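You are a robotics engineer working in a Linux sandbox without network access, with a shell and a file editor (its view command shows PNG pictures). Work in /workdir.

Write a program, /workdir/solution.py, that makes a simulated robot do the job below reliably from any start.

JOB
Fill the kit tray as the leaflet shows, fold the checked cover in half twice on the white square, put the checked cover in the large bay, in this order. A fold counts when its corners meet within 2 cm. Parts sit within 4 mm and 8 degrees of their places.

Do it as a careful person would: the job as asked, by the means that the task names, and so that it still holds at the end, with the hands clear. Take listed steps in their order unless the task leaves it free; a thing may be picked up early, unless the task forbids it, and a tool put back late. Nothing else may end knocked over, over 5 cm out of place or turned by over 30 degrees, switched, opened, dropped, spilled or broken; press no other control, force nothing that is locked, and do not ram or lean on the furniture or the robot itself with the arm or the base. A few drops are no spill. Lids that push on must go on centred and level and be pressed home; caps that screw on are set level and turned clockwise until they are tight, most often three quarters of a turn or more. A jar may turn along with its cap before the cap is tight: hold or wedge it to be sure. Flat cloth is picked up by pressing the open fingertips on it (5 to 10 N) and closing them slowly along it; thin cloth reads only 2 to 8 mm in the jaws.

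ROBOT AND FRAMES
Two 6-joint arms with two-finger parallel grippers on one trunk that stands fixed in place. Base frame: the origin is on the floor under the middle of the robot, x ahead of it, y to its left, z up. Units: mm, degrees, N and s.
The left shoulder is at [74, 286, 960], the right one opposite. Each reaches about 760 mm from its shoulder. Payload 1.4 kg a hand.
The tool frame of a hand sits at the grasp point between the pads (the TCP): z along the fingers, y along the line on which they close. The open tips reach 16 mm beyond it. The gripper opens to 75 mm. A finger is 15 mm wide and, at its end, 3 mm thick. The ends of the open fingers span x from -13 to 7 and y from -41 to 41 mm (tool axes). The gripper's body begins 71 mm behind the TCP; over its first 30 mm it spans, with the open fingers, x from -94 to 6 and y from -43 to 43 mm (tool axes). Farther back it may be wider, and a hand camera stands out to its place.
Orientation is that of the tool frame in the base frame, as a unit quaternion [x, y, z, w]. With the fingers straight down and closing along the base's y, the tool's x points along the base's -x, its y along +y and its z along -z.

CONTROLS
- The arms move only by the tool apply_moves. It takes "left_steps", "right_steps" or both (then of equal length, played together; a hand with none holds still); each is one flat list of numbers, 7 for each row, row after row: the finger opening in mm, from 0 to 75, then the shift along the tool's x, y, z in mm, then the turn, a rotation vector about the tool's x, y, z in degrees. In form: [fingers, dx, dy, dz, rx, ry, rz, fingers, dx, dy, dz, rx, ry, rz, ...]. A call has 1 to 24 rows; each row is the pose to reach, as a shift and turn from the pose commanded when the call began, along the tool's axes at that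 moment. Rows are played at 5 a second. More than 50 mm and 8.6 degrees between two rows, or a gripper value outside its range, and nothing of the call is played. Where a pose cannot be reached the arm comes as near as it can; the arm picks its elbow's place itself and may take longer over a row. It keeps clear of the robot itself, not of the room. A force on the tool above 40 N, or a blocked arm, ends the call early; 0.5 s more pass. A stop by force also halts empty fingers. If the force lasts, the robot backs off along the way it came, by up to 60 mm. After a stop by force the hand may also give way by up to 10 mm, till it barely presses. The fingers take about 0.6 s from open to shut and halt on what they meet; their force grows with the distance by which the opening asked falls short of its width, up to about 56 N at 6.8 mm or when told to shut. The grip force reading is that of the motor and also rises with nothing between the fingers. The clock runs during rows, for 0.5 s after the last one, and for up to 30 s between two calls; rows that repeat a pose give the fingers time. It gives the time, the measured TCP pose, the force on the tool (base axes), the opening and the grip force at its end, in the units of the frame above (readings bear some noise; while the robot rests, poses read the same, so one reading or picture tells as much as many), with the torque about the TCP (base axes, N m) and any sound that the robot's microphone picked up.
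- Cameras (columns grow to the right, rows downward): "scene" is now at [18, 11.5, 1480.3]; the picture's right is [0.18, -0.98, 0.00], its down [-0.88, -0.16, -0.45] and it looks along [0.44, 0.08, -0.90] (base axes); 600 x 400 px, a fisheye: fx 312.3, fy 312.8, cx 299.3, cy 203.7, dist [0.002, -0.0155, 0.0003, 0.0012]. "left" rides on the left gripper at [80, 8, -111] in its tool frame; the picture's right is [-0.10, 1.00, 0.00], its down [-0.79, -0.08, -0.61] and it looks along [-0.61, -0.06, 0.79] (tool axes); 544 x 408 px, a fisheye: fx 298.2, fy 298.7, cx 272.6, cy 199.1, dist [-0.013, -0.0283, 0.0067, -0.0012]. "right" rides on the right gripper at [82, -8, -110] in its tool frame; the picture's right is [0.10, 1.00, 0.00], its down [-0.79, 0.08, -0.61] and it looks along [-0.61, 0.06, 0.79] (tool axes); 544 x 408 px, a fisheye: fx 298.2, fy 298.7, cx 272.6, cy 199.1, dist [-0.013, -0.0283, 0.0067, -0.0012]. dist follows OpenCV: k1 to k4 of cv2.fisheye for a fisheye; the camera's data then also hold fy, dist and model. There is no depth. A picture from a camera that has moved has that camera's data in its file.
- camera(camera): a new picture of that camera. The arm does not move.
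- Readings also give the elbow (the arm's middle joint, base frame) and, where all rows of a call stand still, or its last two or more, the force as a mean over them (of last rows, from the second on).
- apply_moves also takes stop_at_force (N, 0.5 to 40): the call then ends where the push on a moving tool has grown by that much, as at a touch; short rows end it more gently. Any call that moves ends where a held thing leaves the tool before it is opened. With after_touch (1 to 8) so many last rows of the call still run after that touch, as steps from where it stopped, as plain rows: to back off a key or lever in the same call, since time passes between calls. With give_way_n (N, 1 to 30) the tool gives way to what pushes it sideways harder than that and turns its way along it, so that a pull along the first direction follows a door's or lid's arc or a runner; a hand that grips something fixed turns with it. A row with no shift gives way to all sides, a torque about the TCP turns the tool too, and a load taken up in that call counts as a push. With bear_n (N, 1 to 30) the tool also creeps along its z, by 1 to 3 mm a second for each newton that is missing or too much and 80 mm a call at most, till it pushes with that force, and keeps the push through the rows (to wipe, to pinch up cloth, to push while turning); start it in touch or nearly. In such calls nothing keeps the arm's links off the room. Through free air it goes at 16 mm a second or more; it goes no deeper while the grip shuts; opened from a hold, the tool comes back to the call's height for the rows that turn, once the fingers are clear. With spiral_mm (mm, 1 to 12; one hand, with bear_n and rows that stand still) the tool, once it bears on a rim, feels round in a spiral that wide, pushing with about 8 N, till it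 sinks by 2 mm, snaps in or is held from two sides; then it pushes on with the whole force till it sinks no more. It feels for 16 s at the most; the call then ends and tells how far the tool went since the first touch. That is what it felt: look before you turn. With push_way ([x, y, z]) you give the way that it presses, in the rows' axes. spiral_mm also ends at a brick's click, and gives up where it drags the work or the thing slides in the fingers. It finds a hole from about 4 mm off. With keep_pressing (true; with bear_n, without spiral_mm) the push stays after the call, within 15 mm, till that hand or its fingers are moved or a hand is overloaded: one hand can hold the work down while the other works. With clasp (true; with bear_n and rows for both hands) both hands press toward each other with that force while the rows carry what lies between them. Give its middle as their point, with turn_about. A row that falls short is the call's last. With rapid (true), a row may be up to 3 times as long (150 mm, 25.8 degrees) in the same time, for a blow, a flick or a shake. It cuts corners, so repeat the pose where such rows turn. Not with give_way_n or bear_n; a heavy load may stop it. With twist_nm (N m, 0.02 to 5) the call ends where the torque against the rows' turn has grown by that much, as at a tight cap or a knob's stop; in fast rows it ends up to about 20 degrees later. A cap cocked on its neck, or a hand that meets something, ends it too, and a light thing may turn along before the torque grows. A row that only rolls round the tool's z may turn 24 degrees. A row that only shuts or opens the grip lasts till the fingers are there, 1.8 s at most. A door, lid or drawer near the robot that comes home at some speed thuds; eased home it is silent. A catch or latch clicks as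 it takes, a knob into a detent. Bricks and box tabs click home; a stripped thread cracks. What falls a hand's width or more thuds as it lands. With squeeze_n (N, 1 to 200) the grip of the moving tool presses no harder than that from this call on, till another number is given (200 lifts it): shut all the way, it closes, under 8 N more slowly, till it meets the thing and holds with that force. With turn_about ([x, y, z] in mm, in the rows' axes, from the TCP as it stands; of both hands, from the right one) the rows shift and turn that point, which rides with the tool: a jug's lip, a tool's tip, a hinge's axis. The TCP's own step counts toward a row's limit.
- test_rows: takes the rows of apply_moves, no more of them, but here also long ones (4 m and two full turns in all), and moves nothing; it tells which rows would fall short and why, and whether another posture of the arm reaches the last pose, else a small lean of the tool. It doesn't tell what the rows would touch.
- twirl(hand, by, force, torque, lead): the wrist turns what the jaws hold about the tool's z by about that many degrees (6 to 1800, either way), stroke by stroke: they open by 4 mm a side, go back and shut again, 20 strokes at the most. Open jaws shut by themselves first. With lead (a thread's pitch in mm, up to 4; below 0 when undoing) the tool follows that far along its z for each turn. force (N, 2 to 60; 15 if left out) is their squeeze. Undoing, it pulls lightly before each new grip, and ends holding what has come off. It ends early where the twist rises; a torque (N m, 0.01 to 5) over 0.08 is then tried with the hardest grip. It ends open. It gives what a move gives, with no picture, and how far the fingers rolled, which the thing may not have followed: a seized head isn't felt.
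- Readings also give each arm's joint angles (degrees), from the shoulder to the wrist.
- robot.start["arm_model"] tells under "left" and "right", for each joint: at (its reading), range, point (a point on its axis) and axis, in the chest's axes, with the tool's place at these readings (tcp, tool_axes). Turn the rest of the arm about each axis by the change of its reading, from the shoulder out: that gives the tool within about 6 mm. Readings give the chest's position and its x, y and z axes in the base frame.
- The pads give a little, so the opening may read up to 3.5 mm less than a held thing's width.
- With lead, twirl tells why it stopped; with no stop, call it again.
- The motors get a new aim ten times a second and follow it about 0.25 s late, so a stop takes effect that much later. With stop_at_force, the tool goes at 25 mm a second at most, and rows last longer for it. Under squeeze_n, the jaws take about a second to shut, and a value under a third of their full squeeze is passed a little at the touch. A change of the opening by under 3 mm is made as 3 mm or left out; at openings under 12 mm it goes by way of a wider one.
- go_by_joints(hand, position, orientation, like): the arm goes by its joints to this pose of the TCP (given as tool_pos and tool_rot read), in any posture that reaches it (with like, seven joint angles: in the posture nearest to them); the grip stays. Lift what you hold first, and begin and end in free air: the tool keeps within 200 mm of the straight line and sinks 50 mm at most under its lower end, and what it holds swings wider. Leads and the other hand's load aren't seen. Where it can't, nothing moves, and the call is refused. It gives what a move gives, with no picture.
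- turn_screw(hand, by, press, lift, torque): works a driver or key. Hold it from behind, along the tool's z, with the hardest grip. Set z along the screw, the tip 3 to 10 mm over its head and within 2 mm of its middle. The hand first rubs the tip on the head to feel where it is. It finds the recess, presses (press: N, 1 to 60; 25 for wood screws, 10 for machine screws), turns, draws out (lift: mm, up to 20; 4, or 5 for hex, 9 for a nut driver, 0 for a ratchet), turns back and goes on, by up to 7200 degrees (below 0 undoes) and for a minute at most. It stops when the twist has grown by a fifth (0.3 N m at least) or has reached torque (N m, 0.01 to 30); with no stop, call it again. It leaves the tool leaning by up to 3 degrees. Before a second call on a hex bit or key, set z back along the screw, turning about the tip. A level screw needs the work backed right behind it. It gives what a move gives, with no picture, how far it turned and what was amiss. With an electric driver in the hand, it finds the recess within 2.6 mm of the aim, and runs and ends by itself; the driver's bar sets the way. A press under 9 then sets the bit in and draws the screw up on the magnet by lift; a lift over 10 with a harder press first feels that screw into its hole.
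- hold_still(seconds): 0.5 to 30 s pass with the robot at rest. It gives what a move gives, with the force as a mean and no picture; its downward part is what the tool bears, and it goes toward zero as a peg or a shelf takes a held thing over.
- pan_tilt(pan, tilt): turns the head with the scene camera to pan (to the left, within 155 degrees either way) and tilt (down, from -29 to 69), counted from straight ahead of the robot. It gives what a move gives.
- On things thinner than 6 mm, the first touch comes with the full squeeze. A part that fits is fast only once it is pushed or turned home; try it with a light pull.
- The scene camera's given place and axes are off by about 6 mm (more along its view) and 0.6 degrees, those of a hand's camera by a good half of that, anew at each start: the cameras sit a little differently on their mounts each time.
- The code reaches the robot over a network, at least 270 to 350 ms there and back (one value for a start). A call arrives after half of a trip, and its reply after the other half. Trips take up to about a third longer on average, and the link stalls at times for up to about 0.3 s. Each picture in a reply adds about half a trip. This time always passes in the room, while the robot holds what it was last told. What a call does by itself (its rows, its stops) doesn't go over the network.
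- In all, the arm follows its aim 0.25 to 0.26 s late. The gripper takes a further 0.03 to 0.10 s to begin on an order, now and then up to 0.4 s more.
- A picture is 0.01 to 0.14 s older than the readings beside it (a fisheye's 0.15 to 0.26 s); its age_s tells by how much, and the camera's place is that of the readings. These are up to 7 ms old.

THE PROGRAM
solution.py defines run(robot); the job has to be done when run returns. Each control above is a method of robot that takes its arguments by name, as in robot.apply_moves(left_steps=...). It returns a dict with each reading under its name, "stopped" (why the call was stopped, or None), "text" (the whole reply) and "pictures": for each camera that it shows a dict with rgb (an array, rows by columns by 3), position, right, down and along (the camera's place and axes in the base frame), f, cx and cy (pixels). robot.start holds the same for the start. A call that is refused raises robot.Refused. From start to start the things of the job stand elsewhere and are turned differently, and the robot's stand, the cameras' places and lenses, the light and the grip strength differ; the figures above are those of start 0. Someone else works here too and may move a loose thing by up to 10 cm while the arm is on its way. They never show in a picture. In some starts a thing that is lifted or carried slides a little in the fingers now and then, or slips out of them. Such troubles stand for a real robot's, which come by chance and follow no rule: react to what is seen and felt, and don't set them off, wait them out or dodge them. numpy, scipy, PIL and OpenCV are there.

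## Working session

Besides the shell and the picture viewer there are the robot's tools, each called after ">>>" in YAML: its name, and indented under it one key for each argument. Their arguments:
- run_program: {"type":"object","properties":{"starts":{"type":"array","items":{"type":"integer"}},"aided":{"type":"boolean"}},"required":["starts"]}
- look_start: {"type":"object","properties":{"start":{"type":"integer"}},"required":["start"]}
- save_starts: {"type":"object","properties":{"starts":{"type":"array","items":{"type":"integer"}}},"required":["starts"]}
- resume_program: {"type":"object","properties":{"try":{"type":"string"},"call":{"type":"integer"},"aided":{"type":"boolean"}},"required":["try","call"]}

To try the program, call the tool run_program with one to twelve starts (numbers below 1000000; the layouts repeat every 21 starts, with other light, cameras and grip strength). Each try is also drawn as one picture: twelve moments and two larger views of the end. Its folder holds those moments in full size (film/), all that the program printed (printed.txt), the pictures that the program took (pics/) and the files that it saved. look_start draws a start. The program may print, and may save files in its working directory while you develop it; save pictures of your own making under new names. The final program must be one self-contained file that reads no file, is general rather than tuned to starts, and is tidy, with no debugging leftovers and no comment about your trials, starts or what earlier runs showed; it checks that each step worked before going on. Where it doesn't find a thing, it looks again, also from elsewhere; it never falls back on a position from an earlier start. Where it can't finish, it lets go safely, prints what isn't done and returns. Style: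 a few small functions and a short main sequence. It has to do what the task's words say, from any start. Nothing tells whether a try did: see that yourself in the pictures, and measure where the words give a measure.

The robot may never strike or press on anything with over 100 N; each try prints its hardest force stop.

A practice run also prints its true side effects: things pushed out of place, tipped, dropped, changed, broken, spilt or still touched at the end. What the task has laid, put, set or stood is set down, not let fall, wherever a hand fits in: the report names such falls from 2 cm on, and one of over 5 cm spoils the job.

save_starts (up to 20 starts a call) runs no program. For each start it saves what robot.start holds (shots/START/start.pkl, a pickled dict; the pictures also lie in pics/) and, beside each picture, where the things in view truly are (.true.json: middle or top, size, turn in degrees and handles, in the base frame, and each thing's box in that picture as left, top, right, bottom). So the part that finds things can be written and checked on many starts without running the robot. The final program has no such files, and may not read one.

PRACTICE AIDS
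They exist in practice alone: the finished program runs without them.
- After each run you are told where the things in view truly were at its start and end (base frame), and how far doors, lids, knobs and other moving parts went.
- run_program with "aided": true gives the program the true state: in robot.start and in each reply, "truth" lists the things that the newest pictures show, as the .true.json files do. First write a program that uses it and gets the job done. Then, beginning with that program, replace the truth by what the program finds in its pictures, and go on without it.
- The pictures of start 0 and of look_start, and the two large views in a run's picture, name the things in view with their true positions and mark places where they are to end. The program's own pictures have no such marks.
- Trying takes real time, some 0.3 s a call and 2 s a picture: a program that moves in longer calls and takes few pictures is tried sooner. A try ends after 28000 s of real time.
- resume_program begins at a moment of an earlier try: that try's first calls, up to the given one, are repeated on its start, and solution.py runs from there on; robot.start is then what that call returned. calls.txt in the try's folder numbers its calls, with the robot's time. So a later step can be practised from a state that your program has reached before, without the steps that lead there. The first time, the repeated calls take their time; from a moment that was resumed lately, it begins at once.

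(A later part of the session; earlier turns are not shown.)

View /workdir/m.png

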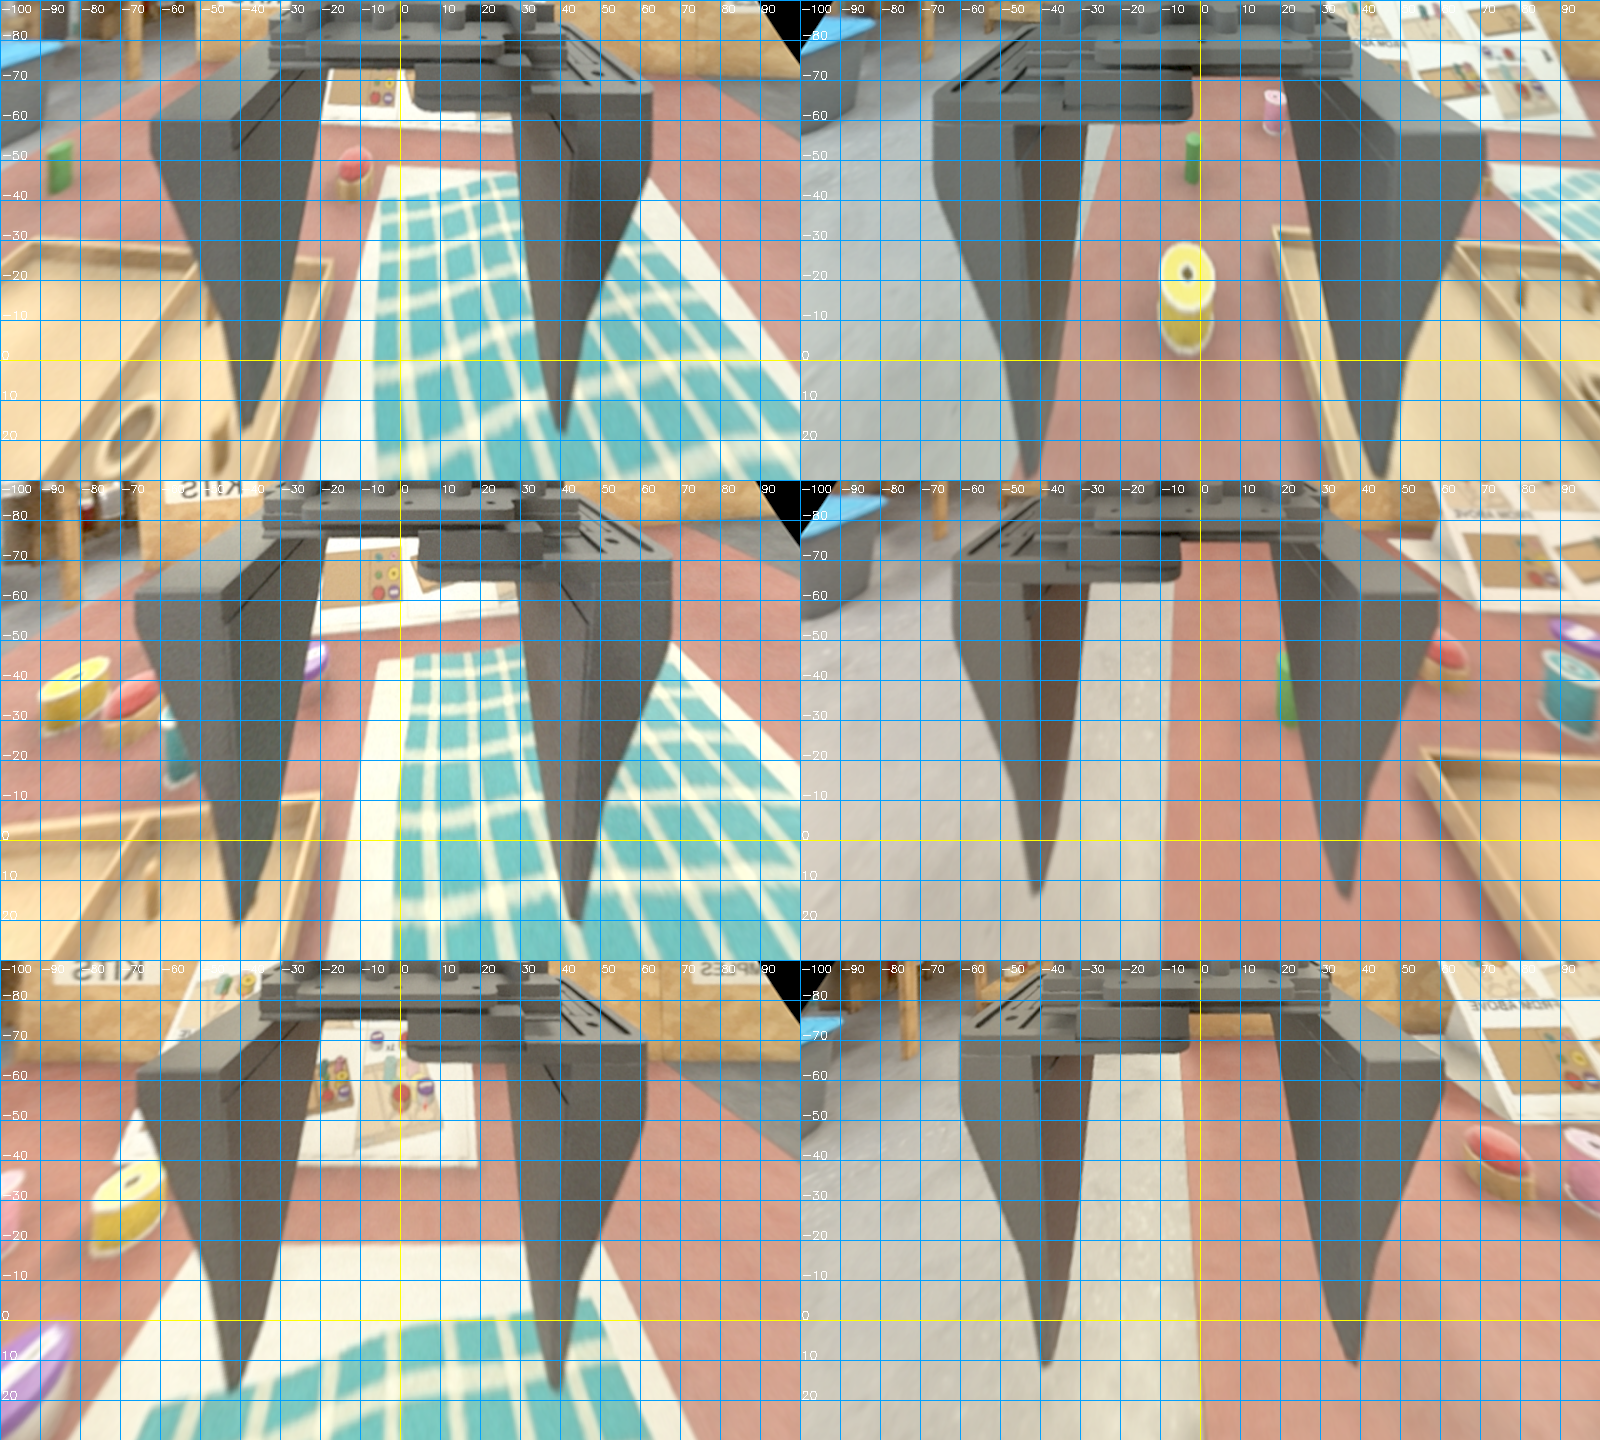

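```bash
cd /workdir && cut -c1-170 runs/005_start3/printed.txt | head -90; cat dev/fit0.py dev/t3.py
```

```text
[ 0.  -0.  -0.1] [-0.  -0.1  0.1 -0.1  0.1  0. ]
[ 0.2 -0.2  0.3] [ 0.  -0.   0.1 -0.1  0.  -0. ]
l jump t 1.7 [ 300.  520. 1000.] err [-2.6 -1.6  1.4] [ 1.  -0.2  2.7] F [-1.5, -0.6, -0.9] dq [ 0.  -1.2  1.3 -0.9  0.7  2.8] w 75.0 
t: 1.7
left_tool_pos: [297.4, 518.4, 1001.4]
left_tool_rot: [-0.024, 1.0, 0.009, 0.002]
left_wrist_force: [-1.5, -0.6, -0.9]
left_moment: [0.05, -0.03, 0.03]
left_width: 75.0
left_grip_force: 0.1
left_joint angles: [-37.8, 18.5, 0.0, 78.1, 82.6, 90.7, -35.0]
left_elbow: [141.9, 363.9, 1209.9]
right_tool_pos: [313.9, -534.2, 955.1]
right_tool_rot: [0.007, 1.0, -0.006, 0.005]
right_wrist_force: [0.4, -0.3, -0.4]
right_moment: [0.03, 0.02, 0.01]
right_width: 75.0
right_grip_force: 0.1
right_joint angles: [-38.2, 23.1, 0.0, 82.2, 73.8, 90.2, -37.4]
right_elbow: [156.9, -375.9, 1203.0]
chest position: [-0.1, 0.1, 960.0]
chest axes: [[1.0, 0.0002, 0.0], [-0.0002, 1.0, 0.0], [0.0, 0.0, 1.0]]
head pan, tilt: [15.5, 68.8]
r jump t 3.5 [355. -25. 858.] err [-7.9 -2.6  4.7] [0.2 0.6 3.2] F [-3.2, -1.9, -0.3] dq [ 0.5 -1.4  1.4  0.4  0.5  2.7] w 75.0 
r hold t 4.8 [355. -25. 858.] err [-7.5 -0.7  5.3] [0.2 0.5 1.3] F [-2.8, -1.9, -0.2] dq [ 0.5 -1.4  1.2  0.4  0.5  0.8] w 75.0 
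r hold t 6.7 [355. -25. 858.] err [-7.2 -0.7  5.3] [0.2 0.5 1.3] F [-2.5, -2.4, 0.1] dq [ 0.5 -1.4  1.2  0.4  0.5  0.8] w 75.0 
r hold t 9.5 [355. -25. 858.] err [-6.7 -0.7  5.2] [0.2 0.3 1.3] F [-1.9, -1.1, -0.5] dq [ 0.5 -1.4  1.1  0.4  0.5  0.7] w 75.0 
r hold t 14.3 [355. -25. 858.] err [-6.2 -0.4  5.4] [0.2 0.3 1.1] F [-0.8, -1.8, 0.4] dq [ 0.4 -1.3  1.   0.4  0.5  0.7] w 75.0 
r hold t 23.1 [355. -25. 858.] err [-5.1 -0.5  5.5] [0.3 0.3 1. ] F [-0.7, -1.5, 0.4] dq [ 0.3 -1.3  0.9  0.4  0.5  0.7] w 75.0 
steps x
r go t 24.2 [357. -25. 858.] err [-6.9 -0.7  5.5] [0.3 0.3 1. ] F [-2.7, -1.3, 0.2] dq [ 0.4 -1.6  1.5  0.1  0.5  0.6] w 75.0 
r go t 25.1 [359. -25. 858.] err [-6.9 -0.4  6. ] [0.6 0.1 0.9] F [-3.2, -2.1, 0.5] dq [ 0.4 -1.8  1.6 -0.1  0.5  0.5] w 75.0 
r go t 26.1 [361. -25. 858.] err [-5.3  0.4  6.5] [ 0.8 -0.2  0.7] F [-2.1, -1.4, -0.9] dq [ 0.3 -1.9  1.7 -0.4  0.5  0.4] w 75.0 
r go t 27.2 [363. -25. 858.] err [-4.4  2.1  5.7] [ 0.9 -0.3  0.6] F [-3.2, -1.4, -0.6] dq [ 0.4 -1.6  1.4 -0.7  0.5  0.2] w 75.0 
r go t 28.2 [365. -25. 858.] err [-3.8  3.2  5.5] [ 1.1 -0.6  0.5] F [-2.9, -1.5, -0.1] dq [ 0.5 -1.6  1.4 -1.   0.5  0. ] w 75.0 
r go t 29.2 [363. -25. 858.] err [-1.4  3.2  5.5] [ 1.1 -0.6  0.5] F [-1.2, -0.8, 0.0] dq [ 0.3 -1.1  0.6 -0.7  0.5  0.2] w 75.0 
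r go t 30.2 [361. -25. 858.] err [0.8 3.6 5.6] [ 1.1 -0.7  0.5] F [0.1, 0.2, -0.1] dq [ 0.1 -0.8 -0.  -0.4  0.5  0.4] w 75.0 
r go t 31.2 [359. -25. 858.] err [2.4 3.8 5.3] [ 1.1 -0.6  0.5] F [0.2, 0.8, 0.0] dq [ 0.1 -0.4 -0.7 -0.1  0.5  0.4] w 75.0 
r go t 32.2 [357. -25. 858.] err [0.4 2.  2.2] [0.6 0.  0.6] F [1.2, 1.4, 0.3] dq [ 0.  -0.  -0.4  0.1  0.5  0.6] w 75.0 
r go t 33.3 [355. -25. 858.] err [0.6 1.  0.9] [0.3 0.3 0.7] F [1.7, 0.7, 0.1] dq [-0.   0.3 -0.6  0.4  0.5  0.7] w 75.0 
r go t 34.4 [353. -25. 858.] err [ 1.1  0.9 -0.1] [0.2 0.5 0.6] F [1.7, 1.1, 0.6] dq [-0.1  0.7 -1.   0.6  0.5  0.7] w 75.0 
r go t 35.4 [351. -25. 858.] err [-0.5 -1.9 -4.8] [-0.3  1.   0.6] F [1.7, 1.5, 0.6] dq [-0.3  1.1 -0.5  0.5  0.5  0.9] w 75.0 
r go t 36.4 [349. -25. 858.] err [ 1.  -1.9 -5.7] [-0.3  1.1  0.3] F [1.6, 2.1, 0.2] dq [-0.5  1.4 -0.9  0.5  0.5  0.9] w 75.0 
r go t 37.4 [347. -25. 858.] err [ 0.8 -2.7 -8.2] [-0.5  1.4  0.3] F [3.3, 1.7, -0.6] dq [-0.5  1.8 -0.8  0.5  0.5  0.8] w 75.0 
r go t 38.4 [345. -25. 858.] err [  0.1  -3.  -10. ] [-0.8  1.7  0.3] F [2.7, 1.8, -0.2] dq [-0.5  2.  -0.8  0.5  0.5  0.8] w 75.0 
r go t 39.4 [355. -25. 858.] err [-5.9 -2.5 -7.5] [-0.3  1.3  0.1] F [-0.6, 0.2, -1.1] dq [ 0.1  0.2  1.6 -0.6  0.5  0. ] w 75.0 
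steps y
r go t 40.4 [355. -23. 858.] err [-4.4 -2.6 -5.9] [-0.1  0.9  0.2] F [-2.2, -1.3, -0.9] dq [-0.1 -0.1  1.6 -0.8  0.5  0.3] w 75.0 
r go t 41.4 [355. -21. 858.] err [-4.7 -3.7 -5.7] [-0.1  0.8  0.3] F [-0.2, -1.1, -0.4] dq [-0.2 -0.4  2.1 -1.   0.5  0.5] w 75.0 
r go t 42.4 [355. -19. 858.] err [-2.9 -3.8 -3.5] [0.2 0.3 0.3] F [-1.6, -1.1, -0.1] dq [-0.4 -0.7  2.  -1.3  0.5  0.7] w 75.0 
r go t 43.4 [355. -17. 858.] err [-0.3 -3.2  0. ] [ 0.7 -0.1  0.3] F [-1.3, -1.1, 0.1] dq [-0.5 -1.   1.6 -1.2  0.5  0.8] w 75.0 
r go t 44.5 [355. -15. 858.] err [ 0.4 -3.2  2.6] [ 0.8 -0.3  0.3] F [-1.7, -2.4, -0.6] dq [-0.6 -1.3  1.5 -1.   0.5  0.9] w 75.0 
r go t 45.4 [355. -17. 858.] err [ 0.2 -1.4  2.8] [ 0.8 -0.2  0.3] F [-1.4, -1.8, -0.7] dq [-0.4 -1.   0.9 -0.7  0.5  0.7] w 75.0 
r go t 46.5 [355. -19. 858.] err [0.5 0.8 2.8] [ 0.8 -0.3  0.3] F [-0.5, -0.2, -0.5] dq [-0.2 -0.7  0.4 -0.5  0.5  0.5] w 75.0 
r go t 47.5 [355. -21. 858.] err [0.9 2.6 2.9] [ 0.8 -0.3  0.3] F [0.6, 0.0, -0.1] dq [ 0.  -0.4 -0.1 -0.3  0.5  0.3] w 75.0 
r go t 48.5 [355. -23. 858.] err [0.8 2.6 1.7] [ 0.7 -0.1  0.1] F [1.0, 2.1, 0.9] dq [ 0.  -0.1 -0.4 -0.1  0.5  0.1] w 75.0 
r go t 49.6 [355. -25. 858.] err [-0.6  2.9  0.6] [0.3 0.2 0.1] F [1.3, 1.4, 0.9] dq [ 0.2  0.2 -0.5  0.1  0.5 -0.1] w 75.0 
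r go t 50.6 [355. -27. 858.] err [-1.3  3.7 -0.7] [0.3 0.5 0.1] F [2.0, 1.7, 0.3] dq [ 0.4  0.5 -0.7  0.3  0.5 -0.3] w 75.0 
r go t 51.6 [355. -29. 858.] err [-2.1  4.8 -1.3] [0.1 0.6 0. ] F [1.5, 2.1, -0.2] dq [ 0.5  0.8 -1.   0.5  0.5 -0.5] w 75.0 
r go t 52.6 [355. -31. 858.] err [-4.3  3.3 -4.2] [-0.3  1.3 -0.1] F [1.5, 1.5, -0.3] dq [ 0.6  1.1 -0.6  0.7  0.5 -0.7] w 75.0 
r go t 53.6 [355. -33. 858.] err [-3.8  3.7 -5.3] [-0.5  1.1 -0.3] F [2.3, 2.9, -0.5] dq [ 0.5  1.4 -0.8  0.7  0.4 -0.8] w 75.0 
r go t 54.6 [355. -35. 858.] err [-5.   2.3 -8.2] [-0.7  1.6 -0.2] F [2.1, 2.1, 0.1] dq [ 0.5  1.7 -0.6  0.6  0.4 -0.7] w 75.0 
r go t 55.6 [355. -25. 858.] err [-6.7 -5.9 -8.4] [-0.7  1.6  0. ] F [-0.7, -1.1, -0.2] dq [-0.2  0.2  2.  -0.4  0.5  0.2] w 75.0 
steps z
r go t 56.7 [355. -25. 860.] err [-4.9 -4.  -8.2] [-0.5  1.1  0. ] F [-1.2, -0.3, -0.9] dq [-0.1  0.4  1.6 -0.8  0.5  0.2] w 75.0 
r go t 57.7 [355. -25. 862.] err [-2.4 -2.3 -8. ] [-0.1  0.8  0.1] F [-1.3, -0.7, -0.8] dq [-0.1  0.4  1.3 -1.1  0.5  0.2] w 75.0 
r go t 58.8 [355. -25. 864.] err [-3.  -2.6 -9. ] [-0.2  1.   0.1] F [-1.3, -1.2, -1.0] dq [-0.1  0.5  1.4 -1.1  0.5  0.2] w 75.0 
r go t 59.8 [355. -25. 866.] err [-3.  -2.3 -9.1] [-0.2  1.   0.1] F [-1.1, -0.6, -0.6] dq [-0.1  0.6  1.3 -1.   0.4  0.2] w 75.0 
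r go t 60.8 [355. -25. 868.] err [ -3.5  -2.7 -10.1] [-0.3  1.1  0.1] F [-1.0, -0.5, -1.6] dq [-0.1  0.7  1.4 -1.   0.4  0.2] w 75.0 
r go t 61.8 [355. -25. 866.] err [-3.6 -2.6 -8. ] [-0.3  1.1  0.1] F [-0.3, -1.4, -1.2] dq [-0.1  0.6  1.1 -0.6  0.4  0.2] w 75.0 
r go t 62.9 [355. -25. 864.] err [-3.3 -2.4 -6. ] [-0.3  1.1  0.1] F [1.3, -1.0, 0.1] dq [-0.1  0.5  0.8 -0.2  0.4  0.2] w 75.0 
r go t 63.9 [355. -25. 862.] err [-2.9 -2.3 -4. ] [-0.3  1.   0.1] F [1.0, 0.2, 0.0] dq [-0.1  0.4  0.5  0.1  0.4  0.2] w 75.0 
r go t 64.8 [355. -25. 860.] err [-2.8 -2.3 -2.3] [-0.2  1.   0.1] F [-0.5, -0.2, -0.8] dq [-0.1  0.3  0.2  0.4  0.4  0.2] w 75.0 
r go t 65.9 [355. -25. 858.] err [-2.4 -1.7 -0.6] [-0.1  0.9  0.1] F [0.1, 1.4, 0.6] dq [-0.1  0.1 -0.   0.6  0.4  0.2] w 75.0 
r go t 67.0 [355. -25. 856.] err [-1.3 -1.1  1.3] [0.  0.7 0.1] F [1.2, -0.1, -0.3] dq [-0.1  0.  -0.3  0.7  0.4  0.2] w 75.0 
r go t 68.0 [355. -25. 854.] err [0.  0.4 2.9] [0.2 0.3 0.1] F [1.0, 0.7, 1.0] dq [-0.1 -0.1 -0.5  0.7  0.4  0.2] w 75.0 
r go t 69.0 [355. -25. 852.] err [0.5 0.9 4.6] [0.5 0.2 0.1] F [0.9, 0.9, -0.1] dq [-0.1 -0.1 -0.8  0.7  0.4  0.2] w 75.0 
r go t 70.0 [355. -25. 850.] err [-0.3  0.   4.2] [0.3 0.3 0.1] F [1.3, 0.3, 0.4] dq [-0.1 -0.3 -0.5  0.7  0.4  0.2] w 75.0 
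r go t 71.0 [355. -25. 848.] err [0.4 1.  5.8] [0.5 0.  0.1] F [0.0, 1.1, 1.3] dq [-0.1 -0.4 -0.7  0.8  0.4  0.2] w 75.0 
r go t 72.0 [355. -25. 858.] err [-0.1  0.3 -3.9] [0.3 0.2 0.1] F [0.9, -0.3, -0.7] dq [-0.1  0.1  0.7 -0.9  0.4  0.2] w 75.0 
dither
r go t 73.0 [375.2  -6.8 883.9] err [10.4  6.9  8.9] [ 3.1 -3.2  0.2] F [-1.6, -1.6, 0.8] dq [-0.3 -2.1  1.1 -3.6  0.4  0.4] w 75.0 
Traceback (most recent call last):
  File "solution.py", line 92, in run
    R.play([(*fk('right',q+D*a),75) for a in (1,1,-0.8,-0.8,0.6,0.6,-0.45,-0.45,0.3,0.3,-0.15,-0.15,0,0)]); R.say('dith')
    ~~~~~~^^^^^^^^^^^^^^^^^^^^^^^^^^^^^^^^^^^^^^^^^^^^^^^^^^^^^^^^^^^^^^^^^^^^^^^^^^^^^^^^^^^^^^^^^^^^^^^^
import numpy as np, cv2
from cam0 import *
from scipy import ndimage as ndi
def rm(v): return Rot.from_rotvec(v, degrees=True).as_matrix()
def rv(R): return Rot.from_matrix(R).as_rotvec(degrees=True)
def seg(a,b,n,step=6):
    a,b=np.array(a,float),np.array(b,float); k=max(2,int(np.linalg.norm(b-a)/step))
    P=a+(b-a)*((np.arange(k)+.5)/k)[:,None]
    return np.hstack([P,np.tile((b-a)/np.linalg.norm(b-a),(k,1)),np.tile(n,(k,1))])
def circ(c,r,sign,k=36):
    a=np.arange(k)*2*np.pi/k; N=np.stack([np.cos(a),np.sin(a),0*a],1)
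    return np.hstack([np.array(c)+r*N,np.stack([-N[:,1],N[:,0],0*a],1),sign*N])
def walls(d0=28,d1=32,t=5):
    E=[];z=36
    for s in (1,-1):
        E+=[seg([s*100,-163,z],[s*100,163,z],[s,0,0]),seg([-100,s*163,z],[100,s*163,z],[0,s,0])]
        E+=[seg([s*(100-t),-158,z],[s*(100-t),d0,z],[-s,0,0]),seg([s*(100-t),d1,z],[s*(100-t),158,z],[-s,0,0]),seg([-95,s*(163-t),z],[95,s*(163-t),z],[0,-s,0])]
    return np.vstack(E)
def sample(img,uv):
    m=uv.astype(np.float32).reshape(len(uv),-1,2)
    return cv2.remap(img,m,None,cv2.INTER_LINEAR,borderMode=cv2.BORDER_REPLICATE).reshape(uv.shape[:-1]+img.shape[2:])
def normals(v,E,p,R):
    uv=v.pix((E[:,:3]-p)@R); t=v.pix((E[:,:3]+.2*E[:,3:6]-p)@R)-uv; o=v.pix((E[:,:3]+.2*E[:,6:9]-p)@R)-uv
    n=np.stack([-t[:,1],t[:,0]],1); n/=np.linalg.norm(n,axis=1)[:,None]+1e-9
    return uv,n*np.sign((n*o).sum(1))[:,None]
def prep(v):
    f=v.rgb.astype(np.float32); v.g=np.log(f[...,1]+10)
    v.lum=cv2.GaussianBlur(f[...,1],(0,0),0.7)
    sm=cv2.GaussianBlur(f,(0,0),1.2)
    dark=((sm.max(2)-sm.min(2)<0.22*sm.max(2))&(sm.max(2)<130)).astype(np.uint8)
    v.bad=cv2.dilate(cv2.morphologyEx(dark,cv2.MORPH_OPEN,np.ones((3,3))),np.ones((7,7))).astype(np.float32)
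    v.bad[:3]=v.bad[-3:]=1; v.bad[:,:3]=v.bad[:,-3:]=1
    v.tan=((sm[...,1]>0.66*sm[...,0])&(sm[...,1]<0.9*sm[...,0])&(sm[...,2]<0.8*sm[...,1])).astype(np.float32)
def search(v,uv,n,rng):
    s=np.arange(-rng-1,rng+1.01,.5)
    t=np.stack([-n[:,1],n[:,0]],1)
    prof=sum(sample(v.lum,uv[:,None]+n[:,None]*s[None,:,None]+k*t[:,None]) for k in (-1,0,1))/3
    g=(prof[:,:-2]-prof[:,2:])/(prof[:,:-2]+prof[:,2:]+20)*2
    i=np.clip(g[:,1:-1].argmax(1)+1,1,g.shape[1]-2); a=np.arange(len(i))
    l,m,r=g[a,i-1],g[a,i],g[a,i+1]
    off=s[i+1]+.25*(l-r)/np.minimum(l-2*m+r,-1e-6)
    ok=(m>=l)&(m>=r)&(m>0.02)&(sample(v.bad,uv)<.5)
    return off,ok,m
def refine(v,E,p,R,rngs=(10,6,4,3,2,2)):
    for rng in rngs:
        uv,n=normals(v,E,p,R); off,ok,m=search(v,uv,n,rng)
        tgt=(uv+n*off[:,None])[ok]; n=n[ok]; P=E[ok,:3]
        for it in range(4):
            f=lambda x:((v.pix((P-p-x[:3])@(rm(x[3:])@R))-tgt)*n).sum(1)
            r=f(np.zeros(6)); J=np.stack([(f(e*.01)-r)/.01 for e in np.eye(6)],1)
            w=1/(1+(r/(rng*.25))**2)
            x=-np.linalg.solve(J.T@(J*w[:,None])+np.eye(6)*.01,J.T@(w*r))
            p=p+x[:3];R=rm(x[3:])@R
    return p,R,r,tgt
def coarse(v,p,R):
    E=walls(); m=np.abs(E[:,:2]/[100,163]).max(1)>.999; O=E[m]
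    best=[]
    for a in np.arange(-8,8.1,1):
      for b in np.arange(-8,8.1,1):
        for c in (-4,-2,0,2,4):
            Q=R@rm([a,b,c]); 
            i=v.pix((O[:,:3]-4*O[:,6:9]-p)@Q); o=v.pix((O[:,:3]+4*O[:,6:9]-p)@Q)
            best.append((((sample(v.tan,i[None])-sample(v.tan,o[None]))*(1-sample(v.bad,o[None]))).sum(),a,b,c))
    return R@rm(max(best)[1:])
import pickle,sys; sys.path.insert(0,'dev')
from fit0 import *; from mont import mont
from scipy.optimize import least_squares
np.set_printoptions(precision=2,suppress=True,linewidth=200)
out=pickle.load(open('dev/trayviews.pkl','rb'))
def band(a,b,n,t):
    a,b,n=map(lambda v:np.array(v,float),(a,b,n))
    k=int(np.linalg.norm(b-a)/6+.37)
    return [seg(a+s*n*t/2,b+s*n*t/2,s*n) for s in (1,-1)]
def model(g):
    E=[];t,d,td=g[:3]
    for s in (1,-1):
        E+=band([s*97.5,-156,36],[s*97.5,156,36],[1,0,0],t)+band([-93,s*160.5,36],[93,s*160.5,36],[0,1,0],t)
    E+=band([-93,d,36],[93,d,36],[0,1,0],td)
    for x,y,z,ri,ro in g[3:].reshape(-1,5): E+=[circ([x,y,z],ri,-1),circ([x,y,z],ro,1)]
    return np.vstack(E)
g=np.array([4.5,30.5,4.5, 0,66,26,12,16, -64,66,26,25,29, -64,128,26,23,27.])
V=[]
ref={}
for i,e in enumerate(out):
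    v=View(e['pic']); prep(v); V.append(v)
    r=out[(i//24)*24+(12 if e['side']=='right' else 18)]; rvw=View(r['pic']); c=np.array([325,-125,740.])
    best=None
    for p0,R0 in ((e['cp'],e['cR']),(v.p+r['cp']-rvw.p,r['cR']@rvw.R.T@v.R)):
        p,R,res,_=refine(v,model(g),p0,R0,(6,4,3,2,2)); sc=(abs(res)<.6).sum()
        if best is None or sc>best[0]: best=(sc,p,R)
    v.cp,v.cR=best[1:]
for it in range(3):
    H=np.zeros((len(g),len(g))); b=np.zeros(len(g))
    for v in V:
        v.cp,v.cR,res,_=refine(v,model(g),v.cp,v.cR,(2,2)); v.sc=((abs(res)<.6).mean(),len(res))
        if v.sc[0]<.7: continue
        uv,n=normals(v,model(g),v.cp,v.cR); off,ok,m=search(v,uv,n,2); tgt=uv+n*off[:,None]
        f=lambda x:((v.pix((model(g+x[6:])[:,:3]-v.cp-x[:3])@(rm(x[3:6])@v.cR))-tgt)*n).sum(1)[ok]
        N=6+len(g); r=f(np.zeros(N)); J=np.stack([(f(e*.01)-r)/.01 for e in np.eye(N)],1); w=1/(1+(r/.5)**2)
        A=J.T@(J*w[:,None]); c=J.T@(w*r); K=A[6:,:6]@np.linalg.inv(A[:6,:6])
        H+=A[6:,6:]-K@A[:6,6:]; b+=c[6:]-K@c[:6]
    g=g-np.linalg.solve(H,b); print(g)
c=np.array([325,-125,740.])
for i,(e,v) in enumerate(zip(out,V)):
    e['cp'],e['cR'],e['sc']=v.cp,v.cR,v.sc
    dR=v.cR@v.R.T; tcp=v.cp+c+dR@(e['mp']-v.p)
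    print(i%24,e['side'],np.round(v.sc,2),'rot',rv(dR),'tcp',tcp-e['mp'],'q',e['q'])
pickle.dump(out,open('dev/trayviews2.pkl','wb'))
```

```bash
cd /workdir && cat tools_show.py; python3 tools_show.py | cut -c1-260
```

```text
import json,pickle,numpy as np
for s in range(20):
    th={}
    for c in ['scene','left','right']:
        for i,t in enumerate(json.load(open(f'shots/{s}/pics/000_{c}.true.json'))['things']):
            key=(t['name'],tuple(t.get('centre',t.get('top'))))
            th[key]=t
    d=pickle.load(open(f'shots/{s}/start.pkl','rb'))
    print('==',s,d['left_tool_pos'],d['right_tool_pos'],d['head pan, tilt'],d['chest position'])
    print('  '+'; '.join(f"{k[0]} {[int(x) for x in k[1]]} {[int(x) for x in t.get('size',[])]} {t.get('yaw')}" + (str([[int(x) for x in c[:2]] for c in t['corners']]) if 'corners' in t else '') for k,t in th.items()))
== 0 [271.6, 43.3, 987.7] [214.6, -507.6, 1006.3] [10.2, 63.6] [-0.1, 0.1, 960.1]
  thread spool [560, -173, 768] [34, 34, 56] -54.0; thread spool [661, -327, 768] [34, 34, 56] 97.0; braid reel [413, -484, 760] [50, 50, 40] 20.0; needle tube [553, -472, 769] [23, 23, 58] 164.0; button tin [705, -253, 760] [44, 44, 40] 84.0; pincushion [580,
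== 1 [320.3, 84.8, 955.0] [303.2, -549.9, 956.7] [17.9, 49.6] [-0.1, -0.0, 960.0]
  thread spool [525, -154, 768] [34, 34, 56] -146.0; thread spool [674, -300, 768] [34, 34, 56] -95.0; braid reel [589, -328, 760] [50, 50, 40] -99.0; needle tube [514, -433, 769] [23, 23, 58] -73.0; button tin [587, -66, 760] [44, 44, 40] 68.0; pincushion [56
== 2 [367.4, 310.1, 953.5] [366.0, -459.3, 952.3] [29.9, 68.8] [0.1, 0.1, 959.9]
  thread spool [500, -15, 768] [34, 34, 56] 65.0; thread spool [560, -70, 768] [34, 34, 56] -77.0; braid reel [584, 31, 760] [50, 50, 40] 19.0; needle tube [577, 160, 769] [23, 23, 58] 54.0; button tin [470, 76, 760] [44, 44, 40] 22.0; pincushion [583, -137, 7
== 3 [307.7, 130.5, 1002.6] [313.7, -534.3, 955.0] [15.5, 68.8] [-0.1, 0.1, 960.0]
  thread spool [481, -314, 768] [34, 34, 56] 117.0; thread spool [351, -341, 768] [34, 34, 56] -93.0; braid reel [497, -222, 760] [50, 50, 40] -147.0; needle tube [494, 17, 769] [23, 23, 58] -82.0; button tin [566, -44, 760] [44, 44, 40] 125.0; pincushion [588
== 4 [261.2, 88.3, 984.5] [353.0, -173.1, 954.1] [-7.7, 50.2] [0.2, -0.0, 960.1]
  thread spool [523, -292, 768] [34, 34, 56] -153.0; thread spool [686, 64, 768] [34, 34, 56] -165.0; braid reel [451, -308, 760] [50, 50, 40] -159.0; needle tube [566, 32, 769] [23, 23, 58] 108.0; button tin [634, -149, 760] [44, 44, 40] -76.0; pincushion [67
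== 5 [265.9, 49.2, 956.4] [263.3, -580.2, 955.8] [8.4, 49.7] [0.1, 0.2, 960.1]
  thread spool [564, -360, 768] [34, 34, 56] 134.0; thread spool [559, -236, 768] [34, 34, 56] -39.0; braid reel [644, -432, 760] [50, 50, 40] 81.0; needle tube [513, -106, 769] [23, 23, 58] -49.0; button tin [588, -77, 760] [44, 44, 40] 104.0; pincushion [765
== 6 [269.5, 44.0, 995.4] [326.0, -223.1, 953.2] [-7.7, 49.0] [-0.0, -0.0, 960.1]
  thread spool [559, -211, 768] [34, 34, 56] 42.0; thread spool [596, -299, 768] [34, 34, 56] 110.0; braid reel [437, -420, 760] [50, 50, 40] 155.0; needle tube [599, -129, 769] [23, 23, 58] -178.0; button tin [521, -84, 760] [44, 44, 40] 73.0; pincushion [697
== 7 [309.2, 127.5, 954.3] [316.3, -530.9, 954.8] [7.3, 46.5] [0.2, -0.0, 959.9]
  thread spool [545, -240, 768] [34, 34, 56] 30.0; thread spool [466, -67, 768] [34, 34, 56] -92.0; braid reel [522, -318, 760] [50, 50, 40] -162.0; needle tube [520, -160, 769] [23, 23, 58] -40.0; button tin [519, 18, 760] [44, 44, 40] -72.0; pincushion [534,
== 8 [317.1, 98.5, 954.7] [306.4, -542.0, 956.0] [1.2, 45.2] [0.1, 0.0, 959.9]
  thread spool [484, -156, 768] [34, 34, 56] 32.0; thread spool [568, -281, 768] [34, 34, 56] 65.0; braid reel [417, -347, 760] [50, 50, 40] -97.0; needle tube [513, -307, 769] [23, 23, 58] -75.0; button tin [575, -174, 760] [44, 44, 40] 42.0; pincushion [527,
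== 9 [319.4, 96.5, 953.7] [220.8, -502.4, 1017.8] [-1.1, 68.8] [0.1, -0.1, 960.1]
  thread spool [698, -395, 768] [34, 34, 56] 22.0; thread spool [553, -143, 768] [34, 34, 56] -168.0; braid reel [395, -449, 760] [50, 50, 40] -39.0; needle tube [520, -239, 769] [23, 23, 58] -92.0; button tin [634, 46, 760] [44, 44, 40] 123.0; pincushion [612
== 10 [305.8, 137.1, 1002.7] [313.1, -539.4, 956.4] [-8.0, 57.7] [0.0, 0.0, 959.7]
  thread spool [523, -179, 768] [34, 34, 56] 141.0; thread spool [434, -399, 768] [34, 34, 56] -3.0; braid reel [660, -300, 760] [50, 50, 40] -13.0; needle tube [541, -315, 769] [23, 23, 58] -135.0; button tin [729, -153, 760] [44, 44, 40] 75.0; pincushion [51
== 11 [309.5, 119.3, 954.6] [312.0, -534.5, 954.8] [19.9, 50.3] [0.0, 0.1, 959.8]
  thread spool [639, -196, 768] [34, 34, 56] -92.0; thread spool [519, -168, 768] [34, 34, 56] -80.0; braid reel [403, -370, 760] [50, 50, 40] -168.0; needle tube [503, -116, 769] [23, 23, 58] -117.0; button tin [443, -10, 760] [44, 44, 40] -112.0; pincushion 
== 12 [337.6, 201.9, 954.2] [355.6, -477.8, 953.1] [0.7, 55.2] [0.2, 0.1, 960.0]
  thread spool [482, -73, 768] [34, 34, 56] -90.0; thread spool [503, -225, 768] [34, 34, 56] 7.0; braid reel [632, -142, 760] [50, 50, 40] -75.0; needle tube [544, -22, 769] [23, 23, 58] -77.0; button tin [561, 100, 760] [44, 44, 40] -158.0; pincushion [397, 
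== 13 [270.4, 44.4, 955.9] [224.5, -502.3, 1020.3] [-14.6, 67.1] [0.1, 0.1, 960.0]
  thread spool [576, -208, 768] [34, 34, 56] 178.0; thread spool [577, -469, 768] [34, 34, 56] 55.0; braid reel [551, -365, 760] [50, 50, 40] -5.0; needle tube [566, -61, 769] [23, 23, 58] 155.0; button tin [493, -71, 760] [44, 44, 40] -162.0; pincushion [519,
== 14 [259.3, 80.1, 986.3] [255.9, -473.7, 952.9] [-19.4, 68.8] [-0.1, 0.1, 959.9]
  thread spool [512, -164, 768] [34, 34, 56] 8.0; thread spool [484, -247, 768] [34, 34, 56] -179.0; braid reel [485, -346, 760] [50, 50, 40] 19.0; needle tube [562, 44, 769] [23, 23, 58] 70.0; button tin [489, -38, 760] [44, 44, 40] 89.0; pincushion [632, -16
== 15 [356.7, 172.8, 954.0] [335.0, -510.7, 955.6] [21.2, 68.8] [-0.0, 0.0, 960.0]
  thread spool [575, 6, 768] [34, 34, 56] -128.0; thread spool [543, -182, 768] [34, 34, 56] -87.0; braid reel [477, -296, 760] [50, 50, 40] 78.0; needle tube [478, -146, 769] [23, 23, 58] -86.0; button tin [474, 31, 760] [44, 44, 40] 103.0; pincushion [560, -
== 16 [265.6, 69.4, 982.1] [254.4, -474.0, 995.4] [-18.1, 66.4] [0.1, 0.1, 960.0]
  thread spool [468, -37, 768] [34, 34, 56] -177.0; thread spool [509, -231, 768] [34, 34, 56] 2.0; braid reel [520, -125, 760] [50, 50, 40] 38.0; needle tube [456, -121, 769] [23, 23, 58] -6.0; button tin [607, -194, 760] [44, 44, 40] -27.0; pincushion [562, 
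== 17 [265.6, 46.9, 956.5] [223.2, -497.4, 1017.3] [24.5, 57.5] [0.1, 0.2, 960.1]
  thread spool [555, -224, 768] [34, 34, 56] -13.0; thread spool [519, -373, 768] [34, 34, 56] 113.0; braid reel [643, -345, 760] [50, 50, 40] -58.0; needle tube [512, -314, 769] [23, 23, 58] -127.0; button tin [506, -80, 760] [44, 44, 40] 88.0; pincushion [49
== 18 [269.1, 50.7, 954.7] [335.5, -261.6, 1001.1] [-15.4, 51.2] [0.2, -0.1, 959.9]
  thread spool [492, -81, 768] [34, 34, 56] -149.0; thread spool [416, -393, 768] [34, 34, 56] -9.0; braid reel [519, -397, 760] [50, 50, 40] 139.0; needle tube [565, -177, 769] [23, 23, 58] -17.0; button tin [507, -241, 760] [44, 44, 40] -75.0; pincushion [73
== 19 [303.0, 137.9, 953.4] [251.0, -472.7, 982.4] [3.8, 68.8] [0.2, -0.0, 960.0]
  thread spool [628, -196, 768] [34, 34, 56] -32.0; thread spool [565, 48, 768] [34, 34, 56] -41.0; braid reel [464, -373, 760] [50, 50, 40] -116.0; needle tube [580, -128, 769] [23, 23, 58] 131.0; button tin [483, -49, 760] [44, 44, 40] -84.0; pincushion [494
```

```bash
cd /workdir && cat > dev/layouts.py <<'E'
import json,pickle,numpy as np
def layout(s):
    th={}
    for c in ['scene','left','right']:
        for t in json.load(open(f'/workdir/shots/{s}/pics/000_{c}.true.json'))['things']:
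            th[(t['name'],tuple(t.get('centre',t.get('top'))))]=t
    return list(th.values())
E
python3 - <<'E'
import sys; sys.path.insert(0,'/workdir/dev')
from layouts import *
import cv2
for t in layout(0): print({k:v for k,v in t.items() if k!='box'})
ims=[]
for s in range(20):
    im=np.full((340,480,3),255,np.uint8)
    P=lambda x,y:(int((560-y)*0.4),int((900-x)*0.4))
    for b in (300,-300):
        for r,c in((491,(200,255,200)),(618,(200,200,200)),(700,(200,200,255))): cv2.circle(im,P(60,b),int(r*.4),c,1)
    for t in layout(s):
        c=t.get('centre',t.get('top')); sz=t.get('size')
        if 'corners' in t: cv2.polylines(im,[np.array([P(*q[:2]) for q in t['corners']])],True,(160,160,0),1); continue
        if sz[0]<60:
            cv2.circle(im,P(*c[:2]),int(sz[0]*.2),{'thr':(200,0,200),'bra':(0,200,220),'nee':(0,160,0),'but':(140,0,60),'pin':(0,0,255)}.get(t['name'][:3],(0,0,0)),-1)
        else:
            a=np.radians(t.get('yaw') or 0); M=np.array([[np.cos(a),-np.sin(a)],[np.sin(a),np.cos(a)]])
            cv2.polylines(im,[np.array([P(*(np.array(c[:2])+M@[i*sz[0]/2,j*sz[1]/2])) for i,j in((1,1),(1,-1),(-1,-1),(-1,1))])],True,(0,0,0),1)
    cv2.putText(im,str(s),(3,14),0,.5,(0,0,255),1); cv2.rectangle(im,(0,0),(479,339),(0,0,0),1)
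    ims.append(im)
cv2.imwrite('/workdir/m.png',np.vstack([np.hstack(ims[i:i+4]) for i in range(0,20,4)]))
E
```

```text
{'name': 'thread spool', 'centre': [560.0, -173.0, 768.0], 'size': [34.0, 34.0, 56.0], 'yaw': -54.0, 'tilt': 0, 'foot_top_z': [740.0, 796.0]}
{'name': 'thread spool', 'centre': [661.0, -327.0, 768.0], 'size': [34.0, 34.0, 56.0], 'yaw': 97.0, 'tilt': 0, 'foot_top_z': [740.0, 796.0]}
{'name': 'braid reel', 'centre': [413.0, -484.0, 760.0], 'size': [50.0, 50.0, 40.0], 'yaw': 20.0, 'tilt': 0, 'foot_top_z': [740.0, 780.0]}
{'name': 'needle tube', 'centre': [553.0, -472.0, 769.0], 'size': [23.0, 23.0, 58.0], 'yaw': 164.0, 'tilt': 0, 'foot_top_z': [740.0, 798.0]}
{'name': 'button tin', 'centre': [705.0, -253.0, 760.0], 'size': [44.0, 44.0, 40.0], 'yaw': 84.0, 'tilt': 0, 'foot_top_z': [740.0, 780.0]}
{'name': 'pincushion', 'centre': [580.0, -78.0, 763.0], 'size': [48.0, 48.0, 45.0], 'yaw': 54.0, 'tilt': 0, 'foot_top_z': [740.0, 785.0]}
{'name': 'checked cover', 'centre': [456.0, 142.0, 741.0], 'corners': [[339.0, 331.0, 741.0], [270.0, 37.0, 742.0], [564.0, -39.0, 741.0], [633.0, 256.0, 741.0]], 'top_z': 742.0, 'own_corners': [[339.0, 331.0, 741.0], [270.0, 37.0, 742.0], [564.0, -39.0, 741.0], [633.0, 256.0, 741.0]], 'lies_open': 1.0}
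{'name': 'white square', 'top': [435.0, 140.0, 740.0], 'size': [360.0, 360.0], 'yaw': -90.0}
{'name': 'large bay', 'top': [375.0, -290.0, 745.0], 'size': [186.0, 190.0], 'yaw': -90.0}
{'name': 'kit tray', 'centre': [375.0, -225.0, 758.0], 'size': [326.0, 200.0, 36.0], 'yaw': -90.0, 'tilt': 0, 'foot_top_z': [740.0, 776.0]}
```

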